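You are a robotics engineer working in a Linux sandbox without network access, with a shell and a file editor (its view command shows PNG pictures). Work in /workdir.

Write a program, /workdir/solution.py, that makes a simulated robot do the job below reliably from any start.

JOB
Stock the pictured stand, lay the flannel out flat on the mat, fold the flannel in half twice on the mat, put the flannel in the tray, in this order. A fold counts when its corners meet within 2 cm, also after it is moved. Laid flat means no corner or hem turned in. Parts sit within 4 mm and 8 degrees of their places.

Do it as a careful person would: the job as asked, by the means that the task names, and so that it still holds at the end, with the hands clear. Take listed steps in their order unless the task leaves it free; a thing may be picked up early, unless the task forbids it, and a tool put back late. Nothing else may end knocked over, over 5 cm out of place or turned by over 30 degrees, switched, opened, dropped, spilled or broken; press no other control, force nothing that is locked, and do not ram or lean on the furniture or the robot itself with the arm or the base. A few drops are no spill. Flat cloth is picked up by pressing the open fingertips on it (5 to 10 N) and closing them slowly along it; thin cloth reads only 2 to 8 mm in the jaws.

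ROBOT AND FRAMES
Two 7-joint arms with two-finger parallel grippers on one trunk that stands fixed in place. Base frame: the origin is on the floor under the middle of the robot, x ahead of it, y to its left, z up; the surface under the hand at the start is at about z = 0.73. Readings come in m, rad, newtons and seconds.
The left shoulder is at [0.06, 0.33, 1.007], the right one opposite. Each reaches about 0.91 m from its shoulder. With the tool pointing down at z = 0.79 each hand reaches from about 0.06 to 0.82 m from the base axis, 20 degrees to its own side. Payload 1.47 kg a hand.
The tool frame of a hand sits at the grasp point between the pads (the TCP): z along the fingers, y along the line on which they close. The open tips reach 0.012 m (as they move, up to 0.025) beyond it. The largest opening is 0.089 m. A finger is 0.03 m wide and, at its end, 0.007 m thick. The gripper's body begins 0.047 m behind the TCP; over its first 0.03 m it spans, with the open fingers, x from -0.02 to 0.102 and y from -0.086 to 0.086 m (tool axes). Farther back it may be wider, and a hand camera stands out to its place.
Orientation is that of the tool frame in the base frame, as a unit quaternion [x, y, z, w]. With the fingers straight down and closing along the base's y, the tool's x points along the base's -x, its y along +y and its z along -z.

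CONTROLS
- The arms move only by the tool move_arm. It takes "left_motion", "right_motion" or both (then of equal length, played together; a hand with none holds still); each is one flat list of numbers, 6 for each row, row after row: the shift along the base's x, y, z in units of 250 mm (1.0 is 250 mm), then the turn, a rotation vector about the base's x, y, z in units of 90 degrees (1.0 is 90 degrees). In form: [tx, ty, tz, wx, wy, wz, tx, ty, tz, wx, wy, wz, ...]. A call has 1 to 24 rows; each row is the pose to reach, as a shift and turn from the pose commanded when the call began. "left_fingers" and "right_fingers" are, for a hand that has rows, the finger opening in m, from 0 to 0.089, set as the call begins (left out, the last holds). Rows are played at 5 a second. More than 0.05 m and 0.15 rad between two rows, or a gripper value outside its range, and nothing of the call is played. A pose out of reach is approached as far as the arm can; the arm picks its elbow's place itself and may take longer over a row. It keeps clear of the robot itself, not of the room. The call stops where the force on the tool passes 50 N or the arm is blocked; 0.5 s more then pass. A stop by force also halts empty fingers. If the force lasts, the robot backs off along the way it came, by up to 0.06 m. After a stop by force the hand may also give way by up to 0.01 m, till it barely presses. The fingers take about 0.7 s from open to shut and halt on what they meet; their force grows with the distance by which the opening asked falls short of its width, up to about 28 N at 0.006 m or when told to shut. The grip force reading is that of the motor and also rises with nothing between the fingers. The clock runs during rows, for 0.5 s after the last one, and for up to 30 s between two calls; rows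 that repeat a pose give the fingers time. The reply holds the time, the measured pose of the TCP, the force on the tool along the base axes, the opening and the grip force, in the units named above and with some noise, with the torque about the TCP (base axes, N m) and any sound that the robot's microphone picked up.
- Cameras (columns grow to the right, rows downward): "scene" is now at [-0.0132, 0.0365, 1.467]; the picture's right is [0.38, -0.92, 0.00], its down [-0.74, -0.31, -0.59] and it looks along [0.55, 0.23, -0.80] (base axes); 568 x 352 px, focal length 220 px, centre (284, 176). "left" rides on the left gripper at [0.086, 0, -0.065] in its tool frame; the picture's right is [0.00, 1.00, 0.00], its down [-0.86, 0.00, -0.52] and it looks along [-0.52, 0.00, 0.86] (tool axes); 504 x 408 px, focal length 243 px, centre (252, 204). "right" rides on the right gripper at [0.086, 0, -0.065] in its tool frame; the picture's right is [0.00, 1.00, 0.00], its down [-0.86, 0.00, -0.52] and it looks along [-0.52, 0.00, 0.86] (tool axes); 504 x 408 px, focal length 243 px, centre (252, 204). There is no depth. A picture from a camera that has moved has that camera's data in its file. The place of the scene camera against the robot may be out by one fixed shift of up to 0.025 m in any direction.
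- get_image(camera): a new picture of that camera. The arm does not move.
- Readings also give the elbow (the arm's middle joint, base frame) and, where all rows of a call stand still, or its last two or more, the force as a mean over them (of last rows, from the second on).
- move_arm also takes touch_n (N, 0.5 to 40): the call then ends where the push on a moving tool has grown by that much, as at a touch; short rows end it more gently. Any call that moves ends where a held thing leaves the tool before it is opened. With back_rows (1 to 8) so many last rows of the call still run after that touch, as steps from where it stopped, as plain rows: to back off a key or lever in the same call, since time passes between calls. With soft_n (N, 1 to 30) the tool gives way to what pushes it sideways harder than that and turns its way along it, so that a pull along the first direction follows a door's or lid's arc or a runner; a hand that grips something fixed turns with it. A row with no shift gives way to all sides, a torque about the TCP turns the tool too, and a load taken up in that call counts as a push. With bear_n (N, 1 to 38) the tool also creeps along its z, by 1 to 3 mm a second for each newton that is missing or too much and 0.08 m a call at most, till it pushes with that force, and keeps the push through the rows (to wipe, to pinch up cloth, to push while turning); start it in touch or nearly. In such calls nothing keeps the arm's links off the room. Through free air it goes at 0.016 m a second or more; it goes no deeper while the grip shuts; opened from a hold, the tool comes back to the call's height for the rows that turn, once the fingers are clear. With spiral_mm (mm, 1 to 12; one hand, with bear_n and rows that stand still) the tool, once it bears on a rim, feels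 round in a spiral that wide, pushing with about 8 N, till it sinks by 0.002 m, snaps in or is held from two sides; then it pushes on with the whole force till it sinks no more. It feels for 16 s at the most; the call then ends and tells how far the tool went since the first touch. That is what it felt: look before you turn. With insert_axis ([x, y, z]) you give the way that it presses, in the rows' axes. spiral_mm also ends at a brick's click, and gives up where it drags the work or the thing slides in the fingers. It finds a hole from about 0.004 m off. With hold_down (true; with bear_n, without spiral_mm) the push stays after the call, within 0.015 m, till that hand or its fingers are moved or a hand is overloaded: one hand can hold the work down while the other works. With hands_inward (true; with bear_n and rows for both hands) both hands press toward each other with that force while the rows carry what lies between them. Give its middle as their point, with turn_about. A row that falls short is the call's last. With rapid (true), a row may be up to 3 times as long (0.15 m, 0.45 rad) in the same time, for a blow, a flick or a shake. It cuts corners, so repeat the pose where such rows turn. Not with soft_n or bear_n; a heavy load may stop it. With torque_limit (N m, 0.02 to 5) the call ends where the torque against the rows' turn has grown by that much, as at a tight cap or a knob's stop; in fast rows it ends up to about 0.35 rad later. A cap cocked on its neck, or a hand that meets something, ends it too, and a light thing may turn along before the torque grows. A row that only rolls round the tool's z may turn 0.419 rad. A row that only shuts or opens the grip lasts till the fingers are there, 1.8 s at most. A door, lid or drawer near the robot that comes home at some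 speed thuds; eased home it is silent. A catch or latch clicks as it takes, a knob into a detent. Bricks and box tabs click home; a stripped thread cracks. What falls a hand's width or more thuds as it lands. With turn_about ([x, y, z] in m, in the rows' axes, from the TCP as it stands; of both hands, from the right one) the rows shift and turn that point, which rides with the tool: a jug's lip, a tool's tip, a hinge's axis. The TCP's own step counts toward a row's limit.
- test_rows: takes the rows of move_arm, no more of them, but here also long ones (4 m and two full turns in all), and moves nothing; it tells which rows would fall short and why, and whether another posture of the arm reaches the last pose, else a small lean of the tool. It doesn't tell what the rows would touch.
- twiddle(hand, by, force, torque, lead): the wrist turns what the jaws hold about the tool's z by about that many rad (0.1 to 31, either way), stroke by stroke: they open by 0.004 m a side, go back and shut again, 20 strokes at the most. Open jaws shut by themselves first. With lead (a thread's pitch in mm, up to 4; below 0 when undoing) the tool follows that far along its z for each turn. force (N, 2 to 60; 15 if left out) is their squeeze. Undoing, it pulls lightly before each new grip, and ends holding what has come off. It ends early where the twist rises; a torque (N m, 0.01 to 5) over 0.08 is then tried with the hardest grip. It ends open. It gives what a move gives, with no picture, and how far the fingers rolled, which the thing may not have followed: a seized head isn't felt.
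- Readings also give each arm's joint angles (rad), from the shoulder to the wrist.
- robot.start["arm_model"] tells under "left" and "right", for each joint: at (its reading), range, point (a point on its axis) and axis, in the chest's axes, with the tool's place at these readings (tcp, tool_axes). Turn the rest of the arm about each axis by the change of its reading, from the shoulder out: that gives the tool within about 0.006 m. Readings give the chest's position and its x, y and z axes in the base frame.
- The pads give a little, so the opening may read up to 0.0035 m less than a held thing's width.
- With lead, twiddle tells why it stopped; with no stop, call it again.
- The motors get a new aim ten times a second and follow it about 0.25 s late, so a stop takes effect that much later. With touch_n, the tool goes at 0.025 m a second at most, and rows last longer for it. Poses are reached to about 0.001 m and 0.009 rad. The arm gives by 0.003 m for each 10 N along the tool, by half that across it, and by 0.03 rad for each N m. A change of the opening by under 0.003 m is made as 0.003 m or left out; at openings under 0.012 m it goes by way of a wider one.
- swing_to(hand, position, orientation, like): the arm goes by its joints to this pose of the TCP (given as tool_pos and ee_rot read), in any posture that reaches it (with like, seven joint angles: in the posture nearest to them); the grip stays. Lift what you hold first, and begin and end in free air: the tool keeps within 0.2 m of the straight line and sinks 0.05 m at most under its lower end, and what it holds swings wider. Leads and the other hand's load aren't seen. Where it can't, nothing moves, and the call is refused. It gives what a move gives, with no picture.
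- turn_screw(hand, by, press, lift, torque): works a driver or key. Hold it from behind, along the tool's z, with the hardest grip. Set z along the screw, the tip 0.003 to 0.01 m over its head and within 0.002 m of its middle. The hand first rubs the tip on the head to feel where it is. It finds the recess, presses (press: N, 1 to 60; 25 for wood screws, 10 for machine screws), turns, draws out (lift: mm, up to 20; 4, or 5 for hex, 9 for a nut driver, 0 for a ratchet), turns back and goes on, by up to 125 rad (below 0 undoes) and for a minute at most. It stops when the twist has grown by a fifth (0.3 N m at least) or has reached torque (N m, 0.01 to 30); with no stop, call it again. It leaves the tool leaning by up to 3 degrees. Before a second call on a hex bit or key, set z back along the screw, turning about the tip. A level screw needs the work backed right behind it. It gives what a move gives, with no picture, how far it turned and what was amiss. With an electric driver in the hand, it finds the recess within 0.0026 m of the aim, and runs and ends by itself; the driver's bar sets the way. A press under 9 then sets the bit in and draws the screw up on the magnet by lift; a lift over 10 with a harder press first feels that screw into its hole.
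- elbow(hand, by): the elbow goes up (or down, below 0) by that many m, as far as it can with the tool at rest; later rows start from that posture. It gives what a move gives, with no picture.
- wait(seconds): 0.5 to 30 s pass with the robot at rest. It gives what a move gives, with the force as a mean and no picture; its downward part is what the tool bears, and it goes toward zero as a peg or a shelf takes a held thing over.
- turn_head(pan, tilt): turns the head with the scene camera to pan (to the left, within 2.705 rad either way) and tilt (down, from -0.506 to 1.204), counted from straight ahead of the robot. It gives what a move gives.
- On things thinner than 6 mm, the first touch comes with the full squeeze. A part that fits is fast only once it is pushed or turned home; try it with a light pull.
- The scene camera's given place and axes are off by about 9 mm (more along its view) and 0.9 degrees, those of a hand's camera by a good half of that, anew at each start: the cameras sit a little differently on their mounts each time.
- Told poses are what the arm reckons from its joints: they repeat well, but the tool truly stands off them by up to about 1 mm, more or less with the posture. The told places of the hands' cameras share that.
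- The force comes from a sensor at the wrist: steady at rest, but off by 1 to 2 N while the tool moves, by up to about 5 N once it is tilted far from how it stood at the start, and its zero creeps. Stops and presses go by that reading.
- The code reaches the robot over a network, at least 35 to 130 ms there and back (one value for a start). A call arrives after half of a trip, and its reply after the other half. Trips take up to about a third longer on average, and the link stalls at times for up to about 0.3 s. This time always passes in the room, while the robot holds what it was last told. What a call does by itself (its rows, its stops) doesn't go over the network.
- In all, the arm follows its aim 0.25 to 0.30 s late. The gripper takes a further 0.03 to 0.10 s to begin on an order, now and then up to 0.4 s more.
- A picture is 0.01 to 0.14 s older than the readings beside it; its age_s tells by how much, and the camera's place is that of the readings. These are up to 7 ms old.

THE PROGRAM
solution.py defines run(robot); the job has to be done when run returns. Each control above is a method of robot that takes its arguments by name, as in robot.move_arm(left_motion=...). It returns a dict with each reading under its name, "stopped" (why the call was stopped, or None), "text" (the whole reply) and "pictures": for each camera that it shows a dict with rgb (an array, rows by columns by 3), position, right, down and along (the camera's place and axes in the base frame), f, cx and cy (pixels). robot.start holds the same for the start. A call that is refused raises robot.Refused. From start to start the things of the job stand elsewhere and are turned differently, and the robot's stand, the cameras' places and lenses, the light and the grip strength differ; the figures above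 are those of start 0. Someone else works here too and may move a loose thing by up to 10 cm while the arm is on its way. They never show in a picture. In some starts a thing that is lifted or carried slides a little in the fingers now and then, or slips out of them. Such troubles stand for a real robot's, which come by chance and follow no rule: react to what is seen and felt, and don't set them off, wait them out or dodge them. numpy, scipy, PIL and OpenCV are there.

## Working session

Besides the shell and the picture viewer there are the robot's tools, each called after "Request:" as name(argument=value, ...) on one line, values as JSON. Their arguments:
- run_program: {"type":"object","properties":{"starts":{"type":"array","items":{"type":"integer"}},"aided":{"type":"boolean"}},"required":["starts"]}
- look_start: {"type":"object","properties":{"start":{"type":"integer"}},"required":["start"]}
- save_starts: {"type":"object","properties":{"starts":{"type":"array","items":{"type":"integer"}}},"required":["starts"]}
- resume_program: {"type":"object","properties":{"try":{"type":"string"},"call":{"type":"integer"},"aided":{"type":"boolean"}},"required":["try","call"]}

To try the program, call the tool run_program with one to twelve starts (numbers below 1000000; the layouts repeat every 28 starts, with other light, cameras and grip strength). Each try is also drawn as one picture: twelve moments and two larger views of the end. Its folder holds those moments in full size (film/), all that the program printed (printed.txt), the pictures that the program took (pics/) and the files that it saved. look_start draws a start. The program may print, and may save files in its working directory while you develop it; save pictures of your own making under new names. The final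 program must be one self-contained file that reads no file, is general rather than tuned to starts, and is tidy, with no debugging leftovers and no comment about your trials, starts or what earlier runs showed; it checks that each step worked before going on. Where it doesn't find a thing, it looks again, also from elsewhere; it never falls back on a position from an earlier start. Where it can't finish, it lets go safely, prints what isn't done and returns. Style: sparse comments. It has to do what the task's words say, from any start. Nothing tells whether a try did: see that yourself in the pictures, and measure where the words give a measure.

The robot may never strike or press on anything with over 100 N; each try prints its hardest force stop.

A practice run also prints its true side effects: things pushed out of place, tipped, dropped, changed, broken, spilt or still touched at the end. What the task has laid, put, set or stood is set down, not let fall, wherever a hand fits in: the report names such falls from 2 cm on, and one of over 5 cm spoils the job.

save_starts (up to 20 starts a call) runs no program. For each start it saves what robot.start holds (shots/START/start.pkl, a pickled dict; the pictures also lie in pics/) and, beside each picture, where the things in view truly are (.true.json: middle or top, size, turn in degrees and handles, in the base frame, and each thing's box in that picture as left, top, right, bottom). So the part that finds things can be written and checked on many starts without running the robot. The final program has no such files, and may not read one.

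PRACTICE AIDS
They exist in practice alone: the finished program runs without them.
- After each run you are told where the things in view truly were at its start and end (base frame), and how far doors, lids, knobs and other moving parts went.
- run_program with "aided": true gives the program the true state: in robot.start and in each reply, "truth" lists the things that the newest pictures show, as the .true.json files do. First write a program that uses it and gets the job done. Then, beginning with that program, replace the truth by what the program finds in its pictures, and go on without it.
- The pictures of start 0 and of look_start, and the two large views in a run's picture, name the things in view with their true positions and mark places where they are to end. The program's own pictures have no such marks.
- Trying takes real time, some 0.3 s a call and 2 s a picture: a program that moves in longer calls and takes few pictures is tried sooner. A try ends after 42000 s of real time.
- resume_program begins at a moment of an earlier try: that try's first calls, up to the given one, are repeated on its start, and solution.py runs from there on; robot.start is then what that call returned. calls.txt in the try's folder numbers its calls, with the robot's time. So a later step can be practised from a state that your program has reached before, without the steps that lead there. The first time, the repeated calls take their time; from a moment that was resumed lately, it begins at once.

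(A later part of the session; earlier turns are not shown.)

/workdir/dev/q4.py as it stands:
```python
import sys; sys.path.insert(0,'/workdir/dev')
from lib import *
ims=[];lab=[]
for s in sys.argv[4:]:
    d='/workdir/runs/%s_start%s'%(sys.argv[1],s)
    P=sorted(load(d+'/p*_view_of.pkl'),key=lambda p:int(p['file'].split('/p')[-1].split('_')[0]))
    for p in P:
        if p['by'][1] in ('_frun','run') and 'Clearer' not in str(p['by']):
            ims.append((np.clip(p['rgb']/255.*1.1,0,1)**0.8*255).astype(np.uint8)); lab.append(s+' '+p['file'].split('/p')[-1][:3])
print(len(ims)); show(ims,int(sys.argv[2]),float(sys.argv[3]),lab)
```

Request:
run_program(starts=[479,482,483,484,485,486,489,491,495,497,498,503], aided=true)

```text
start 479: the program ran to its end; ended at 626 s after 354 calls; force stops 0; side effects: none; picture: runs/069_start479/film.png
truly, at the start (base frame, m): polishing stand middle [0.586, 0.549, 0.751], turned 43.0 degrees; wax tin middle [0.429, 0.472, 0.756], turned -113.0 degrees; buffing block middle [0.282, 0.49, 0.759], turned 106.0 degrees; wax tin lid middle [0.31, 0.637, 0.745], turned 153.0 degrees; flannel middle [0.465, 0.219, 0.754], its own corners [[0.339, 0.211, 0.735], [0.4, 0.179, 0.731], [0.556, 0.175, 0.731], [0.456, 0.347, 0.731]], 21% lying open; mat top [0.45, 0.195, 0.73], turned -90.0 degrees; cloth tray top [0.372, -0.139, 0.734], turned -96.0 degrees; polishing board middle [0.442, 0.546, 0.735], turned -87.0 degrees; leaflet middle [0.692, 0.118, 0.863], turned -97.0 degrees; tray middle [0.372, -0.139, 0.741], turned -96.0 degrees
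truly, at the end (base frame, m): polishing stand middle [0.55, 0.571, 0.751], turned 66.0 degrees; wax tin middle [0.429, 0.472, 0.756], turned -113.0 degrees; buffing block middle [0.282, 0.49, 0.759], turned 106.0 degrees; rouge bar middle [0.247, 0.432, 0.757], turned 57.0 degrees; wax tin lid middle [0.31, 0.637, 0.745], turned 153.0 degrees; flannel middle [0.397, 0.221, 0.731], its own corners [[0.289, 0.054, 0.736], [0.278, 0.382, 0.733], [0.53, 0.39, 0.731], [0.525, 0.054, 0.731]], 84% lying open; mat top [0.45, 0.195, 0.73], turned -90.0 degrees; cloth tray top [0.373, -0.147, 0.734], turned -93.0 degrees; tray middle [0.373, -0.147, 0.741], turned -93.0 degrees; polishing board middle [0.442, 0.546, 0.735], turned -87.0 degrees
flat 2.5 g2.0 g3.3 u89.8/s23.3/b18,15 2301 o0.81 z11,-16,1,6 >0 t=211
flat 2.3 g2.6 g2.6 u-0.5/s2.7/b2,3 c18.8 2103 o1.00 z6,12,9,18 >0 t=295
flat 1.3 g2.6 u7.4/s1.1/b4,4 c19.3 2103 o1.00 z6,12,4,18 >0 t=342
flat 1.8 g2.6 g2.3 u21.0/s3.2/b4,2 1230 o0.95 z1,1,13,1 >0 t=408
flat 0.3 g2.6 g3.6 u54.4/s0.6/b1,4 2103 o0.84 z1,3,4,1 >0 t=476
flat 0.4 g2.6 g7.9 u50.4/s1.0/b1,3 1230 o0.85 z1,12,3,1 >0 t=548
flat 0.6 g2.6 g3.6 u51.9/s2.2/b2,3 2103 o0.84 z1,3,6,1 >0 t=623
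end t=626

start 482: the program ran to its end; ended at 780 s after 469 calls; force stops 0; side effects: none; picture: runs/069_start482/film.png
truly, at the start (base frame, m): polishing stand middle [0.565, 0.591, 0.751], turned 142.0 degrees; wax tin middle [0.28, 0.513, 0.756], turned 150.0 degrees; buffing block middle [0.259, 0.671, 0.753], turned 108.0 degrees; rouge bar middle [0.494, 0.421, 0.757], turned 19.0 degrees; wax tin lid middle [0.391, 0.469, 0.745], turned 96.0 degrees; flannel middle [0.454, 0.212, 0.752], its own corners [[0.323, 0.209, 0.735], [0.383, 0.177, 0.731], [0.542, 0.162, 0.731], [0.477, 0.338, 0.732]], 20% lying open; mat top [0.45, 0.195, 0.73], turned -90.0 degrees; cloth tray top [0.416, -0.117, 0.734], turned -98.0 degrees; tray middle [0.416, -0.117, 0.741], turned -98.0 degrees; polishing board middle [0.431, 0.544, 0.735], turned -91.0 degrees
truly, at the end (base frame, m): polishing stand middle [0.532, 0.562, 0.751], turned 119.0 degrees; wax tin middle [0.28, 0.513, 0.756], turned 150.0 degrees; buffing block middle [0.259, 0.671, 0.753], turned 108.0 degrees; rouge bar middle [0.494, 0.421, 0.757], turned 19.0 degrees; wax tin lid middle [0.391, 0.469, 0.745], turned 96.0 degrees; flannel middle [0.421, -0.146, 0.738], its own corners [[0.5, -0.232, 0.737], [0.501, -0.205, 0.739], [0.487, -0.221, 0.74], [0.502, -0.229, 0.737]], 27% lying open; mat top [0.45, 0.195, 0.73], turned -90.0 degrees; cloth tray top [0.418, -0.146, 0.734], turned -93.0 degrees; polishing board middle [0.431, 0.544, 0.735], turned -91.0 degrees; tray middle [0.418, -0.146, 0.741], turned -93.0 degrees
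flat 2.0 g2.0 g10.8 u63.0/s23.0/b2,15 2301 o0.81 z1,3,1,7 >0 t=162
flat 1.5 g2.9 g2.0 u50.4/s10.6/b4,3 3210 o0.85 z1,7,8,1 >0 t=226
flat 1.0 g2.9 g2.9 u13.5/s2.1/b6,4 2301 o0.99 z4,13,12,3 >0 t=301
flat 0.7 g2.9 g2.0 u26.1/s15.9/b8,19 3210 o0.97 z1,1,12,1 >0 t=370
flat 2.4 g2.9 g2.9 u13.1/s2.3/b6,6 c3.2 2103 o0.99 z1,10,1,1 >1 t=454
fold1 g2.3,2.3 v1 170,344 P10,10 far5,-8 near-1,-10 z5,1,1,2 >2 t=504
fold2 g3.6 g4.4 hang130,137,139,125 v0 170,162 f0.871 A21 x-3,0,-1,-19 y-6,0,-1,-9 z13,2,1,4 >3 t=568
even v0 171,178 f0.941 A21 x-3,0,-1,-19 y-6,0,-1,-9 z13,2,1,4 >3 t=591
even g3.6,4.0 hang134,147,149,146 v0 173,176 f0.942 A21 x-10,0,-1,-9 y-18,0,-13,-16 z9,5,1,1 >4 t=644
top N6 v0 173,177 f0.944 A22 x-11,0,-2,-10 y-19,0,-13,-17 z6,4,1,1 >5 t=666
stow d36 g12.3,9.2 v0 170,175 f0.958 A19 x-9,0,0,-8 y-16,0,-13,-17 z10,6,1,1 >5 t=709
stow d29 g4.4,4.8 hang131,146,148,151 v1 176,176 f0.963 A26 x-13,0,0,2 y-15,0,-26,-23 z11,9,7,6 >6 t=765
top N6 v1 175,176 f0.967 A27 x-14,0,-1,1 y-16,0,-27,-24 z10,9,7,7 >7 t=778
end t=780

start 483: the program ran to its end; ended at 377 s after 235 calls; force stops 0; side effects: none; picture: runs/069_start483/film.png
truly, at the start (base frame, m): polishing stand middle [0.51, 0.739, 0.751], turned 68.0 degrees; wax tin middle [0.3, 0.522, 0.753], turned -128.0 degrees; buffing block middle [0.368, 0.649, 0.759], turned 68.0 degrees; rouge bar middle [0.317, 0.787, 0.741], turned -180.0 degrees; wax tin lid middle [0.258, 0.658, 0.745], turned -88.0 degrees; flannel middle [0.499, 0.251, 0.748], its own corners [[0.364, 0.293, 0.731], [0.414, 0.239, 0.731], [0.568, 0.157, 0.731], [0.56, 0.377, 0.731]], 32% lying open; mat top [0.45, 0.295, 0.73], turned -90.0 degrees; cloth tray top [0.398, -0.06, 0.734], turned -72.0 degrees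; polishing board middle [0.425, 0.64, 0.735], turned -90.0 degrees; tray middle [0.398, -0.06, 0.741], turned -72.0 degrees; leaflet middle [0.782, 0.401, 0.863], turned -94.0 degrees
truly, at the end (base frame, m): polishing stand middle [0.515, 0.66, 0.751], turned 68.0 degrees; wax tin middle [0.3, 0.522, 0.753], turned -128.0 degrees; buffing block middle [0.368, 0.649, 0.759], turned 68.0 degrees; rouge bar middle [0.317, 0.787, 0.741], turned -180.0 degrees; wax tin lid middle [0.258, 0.658, 0.745], turned -88.0 degrees; flannel middle [0.401, 0.231, 0.738], its own corners [[0.426, 0.1, 0.734], [0.516, 0.221, 0.732], [0.529, 0.226, 0.731], [0.455, 0.135, 0.741]], 33% lying open; mat top [0.45, 0.295, 0.73], turned -90.0 degrees; cloth tray top [0.394, -0.06, 0.734], turned -83.0 degrees; tray middle [0.394, -0.06, 0.741], turned -83.0 degrees; polishing board middle [0.425, 0.64, 0.735], turned -90.0 degrees
flat 3.2 g2.4 g2.7 u51.3/s1.5/b4,19 2301 o0.87 z1,1,9,1 >0 t=158
flat 2.6 g2.7 g3.2 u5.7/s8.2/b5,5 c3.4 3210 o0.99 z11,14,14,1 >1 t=224
fold1 g2.4,2.4 v1 170,343 P13,15 far-9,3 near-6,-10 z13,1,1,7 >2 t=271
fold2 g3.6 g3.6 hang101,113,116,100 v0 174,173 f0.960 A33 x-5,0,1,-25 y8,0,17,-4 z16,1,3,1 >3 t=330
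even g2.0,4.8 v0 235,222 f0.697 P14,46 far-74,-91 near-90,-121 z11,1,2,4 >0 t=374
end t=377

start 484: the program ran to its end; ended at 616 s after 357 calls; force stops 0; side effects: none; picture: runs/069_start484/film.png
truly, at the start (base frame, m): polishing stand middle [0.594, 0.54, 0.751], turned 161.0 degrees; wax tin middle [0.401, 0.611, 0.756], turned 171.0 degrees; buffing block middle [0.494, 0.675, 0.759], turned -61.0 degrees; rouge bar middle [0.456, 0.588, 0.767], turned 164.0 degrees; wax tin lid middle [0.368, 0.471, 0.742], turned -12.0 degrees; flannel middle [0.471, 0.216, 0.753], its own corners [[0.352, 0.258, 0.746], [0.387, 0.207, 0.731], [0.538, 0.13, 0.731], [0.542, 0.331, 0.733]], 21% lying open; mat top [0.45, 0.245, 0.73], turned -90.0 degrees; cloth tray top [0.461, -0.056, 0.734], turned -122.0 degrees; tray middle [0.461, -0.056, 0.741], turned -122.0 degrees; polishing board middle [0.425, 0.59, 0.735], turned -90.0 degrees; leaflet middle [0.812, 0.207, 0.863], turned -97.0 degrees
truly, at the end (base frame, m): polishing stand middle [0.506, 0.519, 0.751], turned -176.0 degrees; wax tin middle [0.401, 0.611, 0.756], turned 171.0 degrees; buffing block middle [0.494, 0.675, 0.759], turned -61.0 degrees; rouge bar middle [0.456, 0.588, 0.767], turned 164.0 degrees; wax tin lid middle [0.368, 0.471, 0.742], turned -12.0 degrees; flannel middle [0.459, -0.093, 0.738], its own corners [[0.533, -0.181, 0.735], [0.536, -0.178, 0.736], [0.538, -0.168, 0.738], [0.533, -0.167, 0.753]], 26% lying open; mat top [0.45, 0.245, 0.73], turned -90.0 degrees; cloth tray top [0.463, -0.097, 0.734], turned -99.0 degrees; polishing board middle [0.425, 0.59, 0.735], turned -90.0 degrees; tray middle [0.463, -0.097, 0.741], turned -99.0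 degrees
flat 2.0 g1.6 g3.2 u52.3/s22.0/b7,39 2301 o0.88 z1,1,1,1 >0 t=176
flat 2.2 g2.9 g2.9 u11.2/s12.4/b6,7 2301 o1.00 z1,1,1,14 >0 t=253
flat 1.1 g2.9 g2.9 u0.5/s7.4/b5,1 c6.8 3210 o0.99 z14,14,1,9 >1 t=335
fold1 g2.4,2.4 v1 172,343 P10,16 far-4,3 near-2,-4 z16,1,2,11 >2 t=383
fold2 g4.0 g4.3 hang128,140,137,128 v1 173,177 f0.976 A26 x-7,0,-8,-20 y4,0,1,-5 z22,1,1,1 >3 t=452
even g5.3,6.5 hang139,150,150,148 v1 172,173 f0.984 A24 x-4,0,-1,-9 y5,0,-3,-6 z22,2,1,1 >4 t=508
top N3 v1 172,173 f0.984 A23 x-5,0,-2,-9 y4,0,-2,-6 z21,2,1,1 >5 t=532
stow d36 g4.0,6.5 hang124,143,149,150 v0 176,171 f0.955 A23 x-5,0,-2,-6 y1,0,-11,-13 z23,8,6,5 >6 t=599
top N3 v0 176,172 f0.955 A23 x-5,0,-2,-5 y1,0,-10,-13 z23,8,6,5 >7 t=614
end t=616

start 485: the program ran to its end; ended at 620 s after 370 calls; force stops 0; side effects: none; picture: runs/069_start485/film.png
truly, at the start (base frame, m): polishing stand middle [0.544, 0.441, 0.751], turned 112.0 degrees; wax tin middle [0.351, 0.54, 0.756], turned 143.0 degrees; buffing block middle [0.469, 0.633, 0.759], turned -161.0 degrees; rouge bar middle [0.32, 0.615, 0.767], turned -33.0 degrees; wax tin lid middle [0.261, 0.484, 0.743], turned 64.0 degrees; flannel middle [0.437, 0.196, 0.755], its own corners [[0.329, 0.242, 0.745], [0.36, 0.18, 0.731], [0.507, 0.123, 0.731], [0.497, 0.309, 0.731]], 18% lying open; mat top [0.45, 0.195, 0.73], turned -90.0 degrees; cloth tray top [0.412, -0.164, 0.734], turned -92.0 degrees; polishing board middle [0.435, 0.534, 0.735], turned -86.0 degrees; leaflet middle [0.727, 0.088, 0.863], turned -75.0 degrees; tray middle [0.412, -0.164, 0.741], turned -92.0 degrees
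truly, at the end (base frame, m): polishing stand middle [0.517, 0.49, 0.751], turned 158.0 degrees; wax tin middle [0.351, 0.54, 0.756], turned 143.0 degrees; buffing block middle [0.469, 0.633, 0.759], turned -161.0 degrees; rouge bar middle [0.32, 0.615, 0.767], turned -33.0 degrees; wax tin lid middle [0.261, 0.484, 0.743], turned 64.0 degrees; flannel middle [0.418, -0.168, 0.738], its own corners [[0.502, -0.252, 0.736], [0.506, -0.232, 0.74], [0.486, -0.249, 0.745], [0.486, -0.252, 0.736]], 27% lying open; mat top [0.45, 0.195, 0.73], turned -90.0 degrees; cloth tray top [0.412, -0.164, 0.734], turned -92.0 degrees; polishing board middle [0.435, 0.534, 0.735], turned -86.0 degrees; tray middle [0.412, -0.164, 0.741], turned -92.0 degrees
flat 2.1 u280.9/s35.5/b17,6 3012 o0.18 z1,15,1,1 >0 t=142
flat 2.3 g1.7 g3.7 u52.5/s5.2/b13,27 2301 o0.93 z1,1,1,8 >0 t=217
flat 1.0 g2.4 g2.7 u2.7/s3.8/b1,9 c3.0 2103 o0.98 z1,10,9,1 >1 t=294
fold1 g2.4,2.4 v1 171,343 P7,8 far6,-5 near6,-3 z4,1,1,2 >2 t=344
fold2 g4.1 g4.4 hang119,129,138,117 v1 172,176 f0.968 A27 x-2,0,7,-20 y-6,0,3,-1 z7,5,1,1 >3 t=410
even g4.4,3.1 hang141,161,163,147 v0 171,185 f0.935 A23 x-16,0,-3,-21 y-11,0,-5,-9 z7,6,1,2 >4 t=464
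top N3 v0 171,186 f0.933 A24 x-16,0,-2,-21 y-12,0,-6,-10 z7,6,1,2 >5 t=488
stow d29 g11.9,2.7 v0 171,185 f0.938 A24 x-15,0,-3,-21 y-13,0,-6,-11 z7,6,1,2 >5 t=538
stow d36 g3.1,4.8 hang127,150,152,136 v0 174,182 f0.950 A28 x-20,0,-4,-20 y-16,0,-20,-19 z15,10,6,6 >6 t=603
top N3 v0 174,182 f0.954 A29 x-20,0,-4,-20 y-17,0,-20,-20 z15,10,6,6 >7 t=618
end t=620

start 486: the program ran to its end; ended at 507 s after 286 calls; force stops 0; side effects: none; picture: runs/069_start486/film.png
truly, at the start (base frame, m): polishing stand middle [0.649, 0.664, 0.751], turned -50.0 degrees; wax tin middle [0.44, 0.584, 0.756], turned 99.0 degrees; buffing block middle [0.335, 0.614, 0.759], turned 164.0 degrees; rouge bar middle [0.5, 0.61, 0.767], turned 114.0 degrees; wax tin lid middle [0.339, 0.526, 0.741], turned 52.0 degrees; flannel middle [0.562, 0.304, 0.749], its own corners [[0.438, 0.369, 0.746], [0.483, 0.309, 0.731], [0.604, 0.194, 0.731], [0.647, 0.417, 0.731]], 30% lying open; mat top [0.5, 0.295, 0.73], turned -90.0 degrees; cloth tray top [0.469, -0.051, 0.734], turned -75.0 degrees; tray middle [0.469, -0.051, 0.741], turned -75.0 degrees; leaflet middle [0.801, 0.177, 0.863], turned -103.0 degrees; polishing board middle [0.487, 0.654, 0.735], turned -85.0 degrees
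truly, at the end (base frame, m): polishing stand middle [0.608, 0.655, 0.751], turned -62.0 degrees; wax tin middle [0.44, 0.584, 0.756], turned 99.0 degrees; buffing block middle [0.335, 0.614, 0.759], turned 164.0 degrees; rouge bar middle [0.5, 0.61, 0.767], turned 114.0 degrees; wax tin lid middle [0.339, 0.526, 0.741], turned 52.0 degrees; flannel middle [0.411, 0.217, 0.735], its own corners [[0.499, 0.156, 0.737], [0.458, 0.122, 0.735], [0.459, 0.104, 0.735], [0.493, 0.148, 0.731]], 30% lying open; mat top [0.5, 0.295, 0.73], turned -90.0 degrees; cloth tray top [0.467, -0.047, 0.734], turned -88.0 degrees; polishing board middle [0.487, 0.654, 0.735], turned -85.0 degrees; tray middle [0.467, -0.047, 0.741], turned -88.0 degrees
flat 6.2 g3.6 u156.0/s14.9/b20,25 3012 o0.54 z2,1,5,1 >0 t=167
flat 3.3 g1.9 g2.9 u9.5/s8.3/b7,8 2301 o0.98 z1,1,1,11 >0 t=237
flat 2.1 g3.1 g2.9 u13.7/s7.6/b7,7 2301 o0.97 z1,1,1,11 >0 t=313
flat 2.4 g2.4 g3.1 u10.4/s3.5/b7,4 c9.3 2103 o0.99 z1,1,6,13 >1 t=389
fold1 g2.4,2.4 v0 170,348 P15,22 far6,-13 near8,-16 z10,6,1,14 >2 t=438
fold2 g3.1 g4.3 hang90,92,142,136 v0 210,183 f0.838 A66 x1,0,41,35 y-18,0,34,26 z5,5,7,1 >0 t=504
end t=507

start 489: the program ran to its end; ended at 369 s after 215 calls; force stops 0; side effects: none; picture: runs/069_start489/film.png
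truly, at the start (base frame, m): polishing stand middle [0.549, 0.441, 0.751], turned 107.0 degrees; wax tin middle [0.515, 0.638, 0.753], turned -19.0 degrees; buffing block middle [0.243, 0.655, 0.754], turned 135.0 degrees; rouge bar middle [0.374, 0.539, 0.767], turned 128.0 degrees; wax tin lid middle [0.396, 0.458, 0.745], turned -48.0 degrees; flannel middle [0.498, 0.21, 0.749], its own corners [[0.378, 0.275, 0.745], [0.407, 0.194, 0.731], [0.537, 0.125, 0.731], [0.553, 0.316, 0.731]], 26% lying open; mat top [0.45, 0.195, 0.73], turned -90.0 degrees; cloth tray top [0.4, -0.178, 0.734], turned -92.0 degrees; leaflet middle [0.716, 0.101, 0.863], turned -95.0 degrees; tray middle [0.4, -0.178, 0.741], turned -92.0 degrees; polishing board middle [0.422, 0.534, 0.735], turned -97.0 degrees
truly, at the end (base frame, m): polishing stand middle [0.509, 0.502, 0.751], turned 130.0 degrees; wax tin middle [0.515, 0.638, 0.753], turned -19.0 degrees; buffing block middle [0.243, 0.655, 0.754], turned 135.0 degrees; rouge bar middle [0.374, 0.539, 0.767], turned 128.0 degrees; wax tin lid middle [0.396, 0.458, 0.745], turned -48.0 degrees; flannel middle [0.381, 0.154, 0.735], its own corners [[0.422, 0.046, 0.731], [0.468, 0.086, 0.737], [0.468, 0.083, 0.734], [0.424, 0.057, 0.736]], 29% lying open; mat top [0.45, 0.195, 0.73], turned -90.0 degrees; cloth tray top [0.4, -0.178, 0.734], turned -92.0 degrees; polishing board middle [0.422, 0.534, 0.735], turned -97.0 degrees; tray middle [0.4, -0.178, 0.741], turned -92.0 degrees
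flat 3.0 g1.9 g2.9 u13.8/s4.1/b2,7 2301 o0.97 z1,13,3,5 >0 t=180
flat 0.6 g2.9 g1.9 u7.5/s9.8/b5,6 c0.7 1230 o0.98 z5,1,3,1 >1 t=252
fold1 g2.4,2.4 v1 171,343 P11,11 far-10,3 near-6,-9 z8,4,1,3 >2 t=300
fold2 g2.9 g4.0 hang143,152,109,106 v0 202,182 f0.860 A61 x0,0,-44,-46 y3,0,-26,-37 z7,4,6,1 >0 t=365
end t=369

start 491: the program ran to its end; ended at 636 s after 349 calls; force stops 0; side effects: none; picture: runs/069_start491/film.png
truly, at the start (base frame, m): polishing stand middle [0.6, 0.54, 0.751], turned 39.0 degrees; wax tin middle [0.442, 0.63, 0.756], turned -46.0 degrees; buffing block middle [0.332, 0.449, 0.755], turned 58.0 degrees; rouge bar middle [0.363, 0.568, 0.767], turned 170.0 degrees; wax tin lid middle [0.422, 0.529, 0.745], turned -180.0 degrees; flannel middle [0.496, 0.232, 0.753], its own corners [[0.376, 0.248, 0.744], [0.426, 0.194, 0.731], [0.583, 0.182, 0.731], [0.514, 0.351, 0.731]], 19% lying open; mat top [0.45, 0.195, 0.73], turned -90.0 degrees; cloth tray top [0.367, -0.178, 0.734], turned -97.0 degrees; polishing board middle [0.437, 0.549, 0.735], turned -105.0 degrees; tray middle [0.367, -0.178, 0.741], turned -97.0 degrees
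truly, at the end (base frame, m): polishing stand middle [0.569, 0.537, 0.751], turned 63.0 degrees; wax tin middle [0.442, 0.63, 0.756], turned -46.0 degrees; buffing block middle [0.332, 0.449, 0.755], turned 58.0 degrees; rouge bar middle [0.363, 0.568, 0.767], turned 170.0 degrees; wax tin lid middle [0.422, 0.529, 0.745], turned -180.0 degrees; flannel middle [0.446, 0.181, 0.731], its own corners [[0.281, 0.016, 0.741], [0.613, 0.014, 0.731], [0.613, 0.352, 0.731], [0.285, 0.344, 0.744]], 100% lying open; mat top [0.45, 0.195, 0.73], turned -90.0 degrees; cloth tray top [0.367, -0.178, 0.734], turned -97.0 degrees; tray middle [0.367, -0.178, 0.741], turned -97.0 degrees; polishing board middle [0.437, 0.549, 0.735], turned -105.0 degrees
flat 2.3 g1.6 g2.8 u100.3/s6.2/b18,24 2301 o0.83 z1,17,1,6 >0 t=186
flat 1.3 g2.8 g2.0 u131.6/s2.4/b73,11 3210 o0.98 z1,10,1,1 >0 t=260
flat 0.8 g2.8 g2.8 u95.1/s27.7/b41,13 2301 o1.00 z1,16,11,1 >0 t=337
flat 0.4 g2.8 g2.8 u30.7/s11.5/b34,7 3210 o1.00 z1,12,12,1 >0 t=411
flat 1.0 g2.8 g2.8 u106.5/s35.8/b44,16 2301 o1.00 z1,15,10,1 >0 t=488
flat 0.6 g2.8 g2.8 u121.7/s45.1/b59,9 3210 o1.00 z1,12,13,1 >0 t=560
flat 1.3 g2.8 g2.8 u121.9/s21.0/b52,9 2301 o1.00 z1,14,11,1 >0 t=633
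end t=636

start 495: the program ran to its end; ended at 554 s after 321 calls; force stops 0; side effects: none; picture: runs/069_start495/film.png
truly, at the start (base frame, m): polishing stand middle [0.572, 0.571, 0.751], turned 75.0 degrees; wax tin middle [0.44, 0.709, 0.756], turned 8.0 degrees; buffing block middle [0.39, 0.601, 0.759], turned -10.0 degrees; rouge bar middle [0.29, 0.55, 0.767], turned 152.0 degrees; wax tin lid middle [0.276, 0.694, 0.745], turned 57.0 degrees; flannel middle [0.528, 0.27, 0.754], its own corners [[0.41, 0.323, 0.735], [0.451, 0.264, 0.731], [0.589, 0.185, 0.731], [0.602, 0.365, 0.731]], 20% lying open; mat top [0.45, 0.295, 0.73], turned -90.0 degrees; cloth tray top [0.406, 0.061, 0.734], turned -92.0 degrees; tray middle [0.406, 0.061, 0.741], turned -92.0 degrees; leaflet middle [0.781, 0.188, 0.863], turned -101.0 degrees
truly, at the end (base frame, m): polishing stand middle [0.553, 0.608, 0.751], turned 76.0 degrees; wax tin middle [0.44, 0.71, 0.756], turned 8.0 degrees; buffing block middle [0.39, 0.601, 0.759], turned -10.0 degrees; rouge bar middle [0.29, 0.55, 0.767], turned 152.0 degrees; wax tin lid middle [0.276, 0.694, 0.745], turned 57.0 degrees; flannel middle [0.405, 0.041, 0.742], its own corners [[0.515, 0.059, 0.735], [0.463, 0.085, 0.735], [0.477, -0.058, 0.735], [0.484, -0.029, 0.75]], 29% lying open; mat top [0.45, 0.295, 0.73], turned -90.0 degrees; cloth tray top [0.407, 0.022, 0.734], turned -89.0 degrees; polishing board middle [0.432, 0.623, 0.735], turned -87.0 degrees; tray middle [0.407, 0.022, 0.741], turned -89.0 degrees
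flat 6.0 g2.9 g3.5 u180.5/s24.8/b18,19 3013 o0.47 z4,2,-30,4 >0 t=184
flat 5.7 g2.9 u131.8/s106.2/b30,21 0113 o0.63 z1,6,6,20 >0 t=222
flat 2.8 g2.9 g2.9 u1.8/s5.2/b3,6 c0.9 3012 o1.00 z16,1,10,2 >1 t=296
fold1 g2.4,2.4 v1 172,341 P16,16 far-3,3 near-1,-15 z17,2,1,5 >2 t=346
fold2 g3.5 g4.0 hang118,137,140,129 v1 174,178 f0.964 A34 x-10,0,3,-21 y1,0,9,-15 z21,7,4,1 >3 t=410
even g5.1,4.0 hang115,145,146,133 v0 173,186 f0.943 A36 x-21,0,1,-19 y-7,0,5,-25 z22,8,6,1 >4 t=466
top N6 v0 174,185 f0.943 A36 x-21,0,1,-18 y-8,0,5,-25 z23,7,6,1 >5 t=488
stow d29 g4.0,2.9 v0 198,206 f0.805 P33,58 far-31,-88 near14,-143 z20,5,5,5 >0 t=552
end t=554

start 497: the program ran to its end; ended at 747 s after 433 calls; force stops 0; side effects: none; picture: runs/069_start497/film.png
truly, at the start (base frame, m): polishing stand middle [0.57, 0.525, 0.751], turned 85.0 degrees; wax tin middle [0.456, 0.558, 0.756], turned -137.0 degrees; buffing block middle [0.448, 0.654, 0.756], turned 173.0 degrees; rouge bar middle [0.328, 0.481, 0.767], turned 31.0 degrees; wax tin lid middle [0.32, 0.554, 0.745], turned 120.0 degrees; flannel middle [0.416, 0.205, 0.752], its own corners [[0.293, 0.196, 0.742], [0.35, 0.162, 0.731], [0.511, 0.163, 0.733], [0.438, 0.33, 0.732]], 20% lying open; cloth tray top [0.372, -0.045, 0.734], turned -95.0 degrees; polishing board middle [0.459, 0.538, 0.735], turned -86.0 degrees; tray middle [0.372, -0.045, 0.741], turned -95.0 degrees
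truly, at the end (base frame, m): polishing stand middle [0.57, 0.525, 0.751], turned 85.0 degrees; wax tin middle [0.456, 0.558, 0.756], turned -137.0 degrees; buffing block middle [0.448, 0.654, 0.756], turned 173.0 degrees; rouge bar middle [0.328, 0.481, 0.767], turned 31.0 degrees; wax tin lid middle [0.32, 0.554, 0.745], turned 120.0 degrees; flannel middle [0.373, -0.074, 0.738], its own corners [[0.463, -0.147, 0.739], [0.461, -0.142, 0.736], [0.451, -0.146, 0.739], [0.463, -0.13, 0.747]], 26% lying open; mat top [0.45, 0.195, 0.73], turned -90.0 degrees; cloth tray top [0.373, -0.082, 0.734], turned -90.0 degrees; polishing board middle [0.459, 0.538, 0.735], turned -86.0 degrees; tray middle [0.373, -0.082, 0.741], turned -90.0 degrees
flat 2.1 u265.8/s22.8/b12,9 3002 o0.20 z2,12,12,3 >0 t=138
flat 2.1 g2.0 g3.2 u76.6/s6.0/b8,15 2301 o0.79 z1,1,28,1 >0 t=211
flat 2.6 g3.2 g9.6 u40.9/s7.0/b2,7 3210 o0.89 z12,7,10,1 >0 t=282
flat -0. g10.7 g3.5 u31.1/s4.0/b-5,6 3210 o0.90 z12,8,7,1 >0 t=345
flat 1.1 g2.9 g2.9 u4.1/s1.9/b8,9 c7.5 2301 o1.00 z1,1,11,1 >1 t=424
fold1 g2.3,2.3 v1 171,343 P3,7 far1,-2 near7,-1 z9,7,1,2 >2 t=475
fold2 g3.5 g5.2 hang135,134,137,123 v1 172,174 f0.981 A23 x-1,0,-9,-21 y-1,0,-5,-8 z9,8,2,2 >3 t=538
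even g4.1,6.1 hang134,144,149,145 v1 172,173 f0.973 A17 x-11,0,-1,-8 y-11,0,-9,-7 z5,13,5,2 >4 t=588
top N3 v1 172,174 f0.972 A17 x-10,0,-1,-8 y-11,0,-8,-7 z4,12,4,2 >5 t=611
stow d29 g3.2,11.6 v0 170,175 f0.960 A17 x-9,0,0,-7 y-12,0,-9,-8 z5,12,4,2 >5 t=660
stow d36 g3.2,4.1 hang132,146,150,147 v1 172,173 f0.969 A21 x-13,0,-1,-3 y-15,0,-17,-12 z9,17,9,6 >6 t=723
top N3 v1 172,173 f0.966 A22 x-12,0,0,-2 y-16,0,-17,-12 z9,17,9,6 >7 t=744
end t=747

start 498: the program ran to its end; ended at 539 s after 324 calls; force stops 0; side effects: none; picture: runs/069_start498/film.png
truly, at the start (base frame, m): polishing stand middle [0.606, 0.518, 0.751], turned -134.0 degrees; wax tin middle [0.446, 0.54, 0.754], turned -86.0 degrees; buffing block middle [0.292, 0.39, 0.755], turned -77.0 degrees; rouge bar middle [0.435, 0.456, 0.767], turned -171.0 degrees; wax tin lid middle [0.317, 0.488, 0.745], turned 132.0 degrees; flannel middle [0.44, 0.084, 0.749], its own corners [[0.307, 0.129, 0.734], [0.361, 0.061, 0.733], [0.498, 0.001, 0.731], [0.481, 0.194, 0.731]], 27% lying open; mat top [0.45, 0.145, 0.73], turned -90.0 degrees; cloth tray top [0.42, -0.125, 0.734], turned -101.0 degrees; polishing board middle [0.468, 0.429, 0.735], turned -81.0 degrees; leaflet middle [0.73, 0.031, 0.863], turned -97.0 degrees; tray middle [0.42, -0.125, 0.741], turned -101.0 degrees
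truly, at the end (base frame, m): polishing stand middle [0.552, 0.475, 0.751], turned -122.0 degrees; wax tin middle [0.446, 0.541, 0.754], turned -86.0 degrees; buffing block middle [0.292, 0.39, 0.755], turned -77.0 degrees; rouge bar middle [0.435, 0.456, 0.767], turned -171.0 degrees; wax tin lid middle [0.317, 0.488, 0.745], turned 132.0 degrees; flannel middle [0.425, -0.172, 0.738], its own corners [[0.503, -0.254, 0.735], [0.503, -0.255, 0.737], [0.506, -0.248, 0.74], [0.499, -0.241, 0.757]], 25% lying open; mat top [0.45, 0.145, 0.73], turned -90.0 degrees; cloth tray top [0.42, -0.166, 0.734], turned -89.0 degrees; tray middle [0.42, -0.166, 0.741], turned -89.0 degrees; polishing board middle [0.468, 0.429, 0.735], turned -81.0 degrees
flat 2.9 g1.7 g2.9 u13.3/s11.3/b6,12 2301 o0.98 z1,1,1,21 >0 t=194
flat 1.6 g2.9 g2.9 u0.2/s1.2/b7,3 c1.0 3210 o0.98 z12,11,1,1 >1 t=273
fold1 g2.3,2.3 v1 172,344 P8,16 far-9,4 near-8,0 z14,1,3,4 >2 t=321
fold2 g3.5 g4.3 hang110,121,117,115 v1 173,175 f0.977 A24 x-5,0,-2,-12 y9,0,5,1 z22,1,1,1 >3 t=384
even g4.3,5.5 hang141,153,150,151 v0 174,175 f0.956 A27 x-7,0,-3,-10 y9,0,-6,-7 z23,5,2,1 >4 t=435
top N6 v0 176,173 f0.961 A25 x-8,0,-3,-10 y5,0,-6,-7 z23,6,1,1 >5 t=457
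stow d36 g3.5,4.1 hang129,145,142,151 v0 173,174 f0.957 A25 x-6,0,-3,-2 y7,0,-6,-5 z27,9,7,5 >6 t=519
top N6 v0 175,172 f0.958 A26 x-7,0,-3,-3 y7,0,-7,-6 z27,10,7,5 >7 t=537
end t=539

start 503: the program ran to its end; ended at 829 s after 499 calls; force stops 0; side effects: none; picture: runs/069_start503/film.png
truly, at the start (base frame, m): polishing stand middle [0.437, 0.444, 0.751], turned -91.0 degrees; wax tin middle [0.244, 0.567, 0.752], turned 116.0 degrees; buffing block middle [0.259, 0.472, 0.759], turned 176.0 degrees; rouge bar middle [0.315, 0.452, 0.767], turned 91.0 degrees; wax tin lid middle [0.59, 0.551, 0.745], turned 24.0 degrees; flannel middle [0.46, 0.222, 0.75], its own corners [[0.332, 0.216, 0.731], [0.394, 0.187, 0.731], [0.548, 0.163, 0.731], [0.477, 0.353, 0.731]], 24% lying open; mat top [0.45, 0.195, 0.73], turned -90.0 degrees; cloth tray top [0.38, -0.036, 0.734], turned -88.0 degrees; tray middle [0.38, -0.036, 0.741], turned -88.0 degrees; leaflet middle [0.706, 0.125, 0.863], turned -75.0 degrees
truly, at the end (base frame, m): polishing stand middle [0.489, 0.512, 0.751], turned -80.0 degrees; wax tin middle [0.244, 0.567, 0.752], turned 116.0 degrees; buffing block middle [0.259, 0.472, 0.759], turned 176.0 degrees; rouge bar middle [0.315, 0.452, 0.767], turned 91.0 degrees; wax tin lid middle [0.59, 0.551, 0.745], turned 24.0 degrees; flannel middle [0.384, -0.076, 0.738], its own corners [[0.452, -0.16, 0.746], [0.47, -0.143, 0.74], [0.469, -0.155, 0.735], [0.456, -0.159, 0.735]], 26% lying open; mat top [0.45, 0.195, 0.73], turned -90.0 degrees; cloth tray top [0.381, -0.073, 0.734], turned -91.0 degrees; polishing board middle [0.42, 0.523, 0.735], turned -99.0 degrees; tray middle [0.381, -0.073, 0.741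], turned -91.0 degrees
flat 2.5 g3.2 g2.0 u99.7/s3.3/b18,9 0321 o0.68 z1,1,7,8 >0 t=238
flat 5.2 g2.9 u99.3/s5.2/b11,11 0320 o0.69 z21,1,6,21 >0 t=272
flat 4.7 g2.9 u128.7/s47.1/b13,20 0321 o0.61 z1,1,9,15 >0 t=318
flat 3.1 g2.9 u123.4/s43.3/b13,19 0321 o0.62 z1,1,9,15 >0 t=360
flat 3.6 g2.9 u131.3/s36.9/b17,8 0321 o0.59 z26,1,11,13 >0 t=406
flat 2.9 g2.3 g2.9 u18.0/s5.0/b1,8 1032 o0.94 z1,20,1,10 >0 t=486
flat 0.7 g2.9 g2.9 u0.4/s5.1/b5,-2 c8.7 0123 o0.99 z18,13,5,10 >1 t=565
fold1 g2.3,2.3 v0 171,347 P14,19 far9,-15 near5,-6 z9,1,4,16 >2 t=616
fold2 g3.2 g4.1 hang124,141,144,122 v0 174,183 f0.946 A25 x-14,0,2,-22 y-15,0,-3,-11 z12,3,1,1 >3 t=682
even g4.3,4.9 hang129,149,153,136 v0 176,182 f0.933 A27 x-15,0,2,-18 y-21,0,-6,-15 z12,4,1,1 >4 t=735
top N6 v0 176,182 f0.932 A28 x-15,0,2,-17 y-22,0,-6,-16 z11,4,1,1 >5 t=756
stow d29 g3.2,4.3 hang131,151,155,147 v0 174,181 f0.943 A25 x-18,0,-2,-15 y-16,0,-12,-15 z16,10,5,5 >6 t=815
top N6 v0 174,181 f0.946 A25 x-18,0,-1,-14 y-17,0,-12,-16 z16,10,5,5 >7 t=827
end t=829
```

```bash
cd /workdir
grep -E "draw_top" runs/069_start482/trace.txt | cut -c1-200 | head -8;  grep -E "draw_top" runs/069_start497/trace.txt | cut -c1-200 | head -8; grep -E "^outline" runs/069_start482/log.txt | tail -6 | cut -c1-200; python3 dev/q4.py 069 4 0.8 491
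```

```text
376 travel<park<draw_top move_arm t=647.9 {} | l [0.3599, 0.5203, 0.9501] F[-0.03, 1.0, -0.56] g0.0888/0.0 J[-0.3, -0.4, -0.2, 2.5, -0.1, 1.1, 0.8] 
378 travel<hover<draw_top move_arm t=651.1 {'right_fingers': 0.0} | r [0.4172, 0.1104, 0.8151] F[0.45, -0.03, 0.97] g0.0/22.8 J[1.6, 0.7, -0.8, 1.8, 0.6, 0.9, -1.1] 
379 raise_elbow<hover<draw_top elbow t=652.5 {'hand': 'right', 'by': 0.1} | r [0.4173, 0.1101, 0.8149] F[0.3, -0.3, 1.4] g0.0/23.4 J[1.0, 0.5, -0.1, 1.8, 0.1, 0.8, -0.7] ['right hand out of reach, app
380 press<draw_top<top move_arm t=654.3 {} | r [0.4172, 0.1102, 0.7655] F[0.0, -0.4, 1.0] g0.0/22.2 J[1.0, 0.6, -0.1, 1.8, 0.1, 0.7, -0.7] 
382 draw_top<top<_frun move_arm t=658.2 {'bear_n': 6} | r [0.4265, 0.1122, 0.7584] F[-1.51, -0.03, 5.82] g0.0/23.0 J[0.9, 0.6, -0.1, 1.8, 0.1, 0.7, -0.8] 
383 draw_top<top<_frun move_arm t=659.8 {} | r [0.4272, 0.1103, 0.7856] F[0.0, -0.3, 1.2] g0.0/22.7 J[0.9, 0.6, -0.1, 1.8, 0.1, 0.8, -0.7] 
460 travel<hover<draw_top move_arm t=768.1 {'right_fingers': 0.0} | r [0.4488, -0.1936, 0.8198] F[0.38, -0.04, 0.48] g0.0/22.8 J[0.6, 0.1, -0.2, 2.4, 0.0, 0.6, -1.2] 
461 press<draw_top<top move_arm t=769.8 {} | r [0.4491, -0.193, 0.7692] F[0.4, -0.3, 1.1] g0.0/22.7 J[0.5, 0.2, -0.2, 2.5, 0.1, 0.5, -1.3] 
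338 travel<park<draw_top move_arm t=591.8 {} | l [0.3596, 0.52, 0.9499] F[0.27, 0.29, -0.52] g0.0887/0.1 J[-0.3, -0.4, -0.3, 2.5, -0.1, 1.1, 0.9] 
340 travel<hover<draw_top move_arm t=595.4 {'right_fingers': 0.0} | r [0.4165, 0.1498, 0.8155] F[0.39, 0.12, -0.25] g0.0/22.5 J[1.3, 0.7, -0.5, 1.7, 0.4, 0.9, -0.9] 
341 raise_elbow<hover<draw_top elbow t=596.5 {'hand': 'right', 'by': 0.1} | r [0.4169, 0.1496, 0.8159] F[0.2, 0.1, 0.1] g0.0/22.2 J[1.2, 0.6, -0.3, 1.7, 0.2, 0.9, -0.8] ['right hand out of reach, appr
342 press<draw_top<top move_arm t=598.4 {} | r [0.4171, 0.1496, 0.7659] F[0.3, 0.0, 0.3] g0.0/22.3 J[1.2, 0.7, -0.3, 1.7, 0.2, 0.8, -0.8] 
344 draw_top<top<_frun move_arm t=602.5 {'bear_n': 3} | r [0.427, 0.1508, 0.7586] F[-1.1, -0.16, 3.47] g0.0/22.3 J[1.1, 0.7, -0.3, 1.6, 0.2, 0.8, -0.9] 
345 draw_top<top<_frun move_arm t=604.2 {} | r [0.4272, 0.1499, 0.7867] F[0.2, -0.1, 0.0] g0.0/22.2 J[1.1, 0.7, -0.3, 1.6, 0.2, 0.9, -0.8] 
419 travel<hover<draw_top move_arm t=726.2 {'right_fingers': 0.0} | r [0.4021, -0.1153, 0.8197] F[0.97, 0.04, -0.85] g0.0/22.7 J[2.3, -0.3, -1.7, 2.4, -0.5, 0.7, -0.7] 
420 press<draw_top<top move_arm t=728.1 {} | r [0.4028, -0.1146, 0.7696] F[0.5, -0.1, 0.0] g0.0/23.2 J[2.5, -0.4, -2.0, 2.4, -0.7, 0.6, -0.6] 
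outline 0.254 uneven 249.9 [0.1705 0.1777] open 0.27 top 0.756 ALL 21 own 460,71,1 461,72,2 458,66,13 442,63,4 fill 0.941 True
outline 0.256 uneven 249.2 [0.1729 0.1765] open 0.27 top 0.749 ALL 21 own 464,83,1 465,96,5 455,78,9 456,80,1 fill 0.942 True
outline 0.257 uneven 248.9 [0.1726 0.1769] open 0.27 top 0.749 ALL 22 own 474,87,1 476,100,4 465,81,6 466,83,1 fill 0.944 True
outline 0.254 uneven 249.8 [0.1703 0.1748] open 0.26 top 0.749 ALL 19 own 476,88,1 476,101,6 467,85,10 468,84,1 fill 0.958 True
outline 0.265 uneven 246.2 [0.1758 0.1757] open 0.27 top 0.755 ALL 26 own 490,-233,7 490,-207,9 477,-222,11 492,-230,6 fill 0.963 True
outline 0.265 uneven 246.1 [0.1753 0.1756] open 0.27 top 0.755 ALL 27 own 500,-232,7 501,-205,9 487,-221,10 502,-229,7 fill 0.967 True
9
```

```bash
cd /workdir; ls; wc -l src/*; cat dev/build.sh
```

```text
dev
pics
runs
shots
solution.py
src
start0
view
   286 src/10_core.py
   127 src/20_view.py
   342 src/25_shape.py
   131 src/28_bench.py
   434 src/30_stand.py
   162 src/40_outline.py
   121 src/45_room.py
   637 src/50_cloth.py
    22 src/90_main.py
  2262 total
#!/bin/bash
# build.sh -> final program (dbg lines stripped);  build.sh exp.py -> dev program
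cd /workdir
if [ -z "$1" ]; then cat src/*.py | grep -vE '^\s*dbg(_look)?\(' > solution.py; else cat src/*.py dev/devtools.py "$@" > solution.py; fi
python3 -c "import ast;ast.parse(open('solution.py').read())"
```

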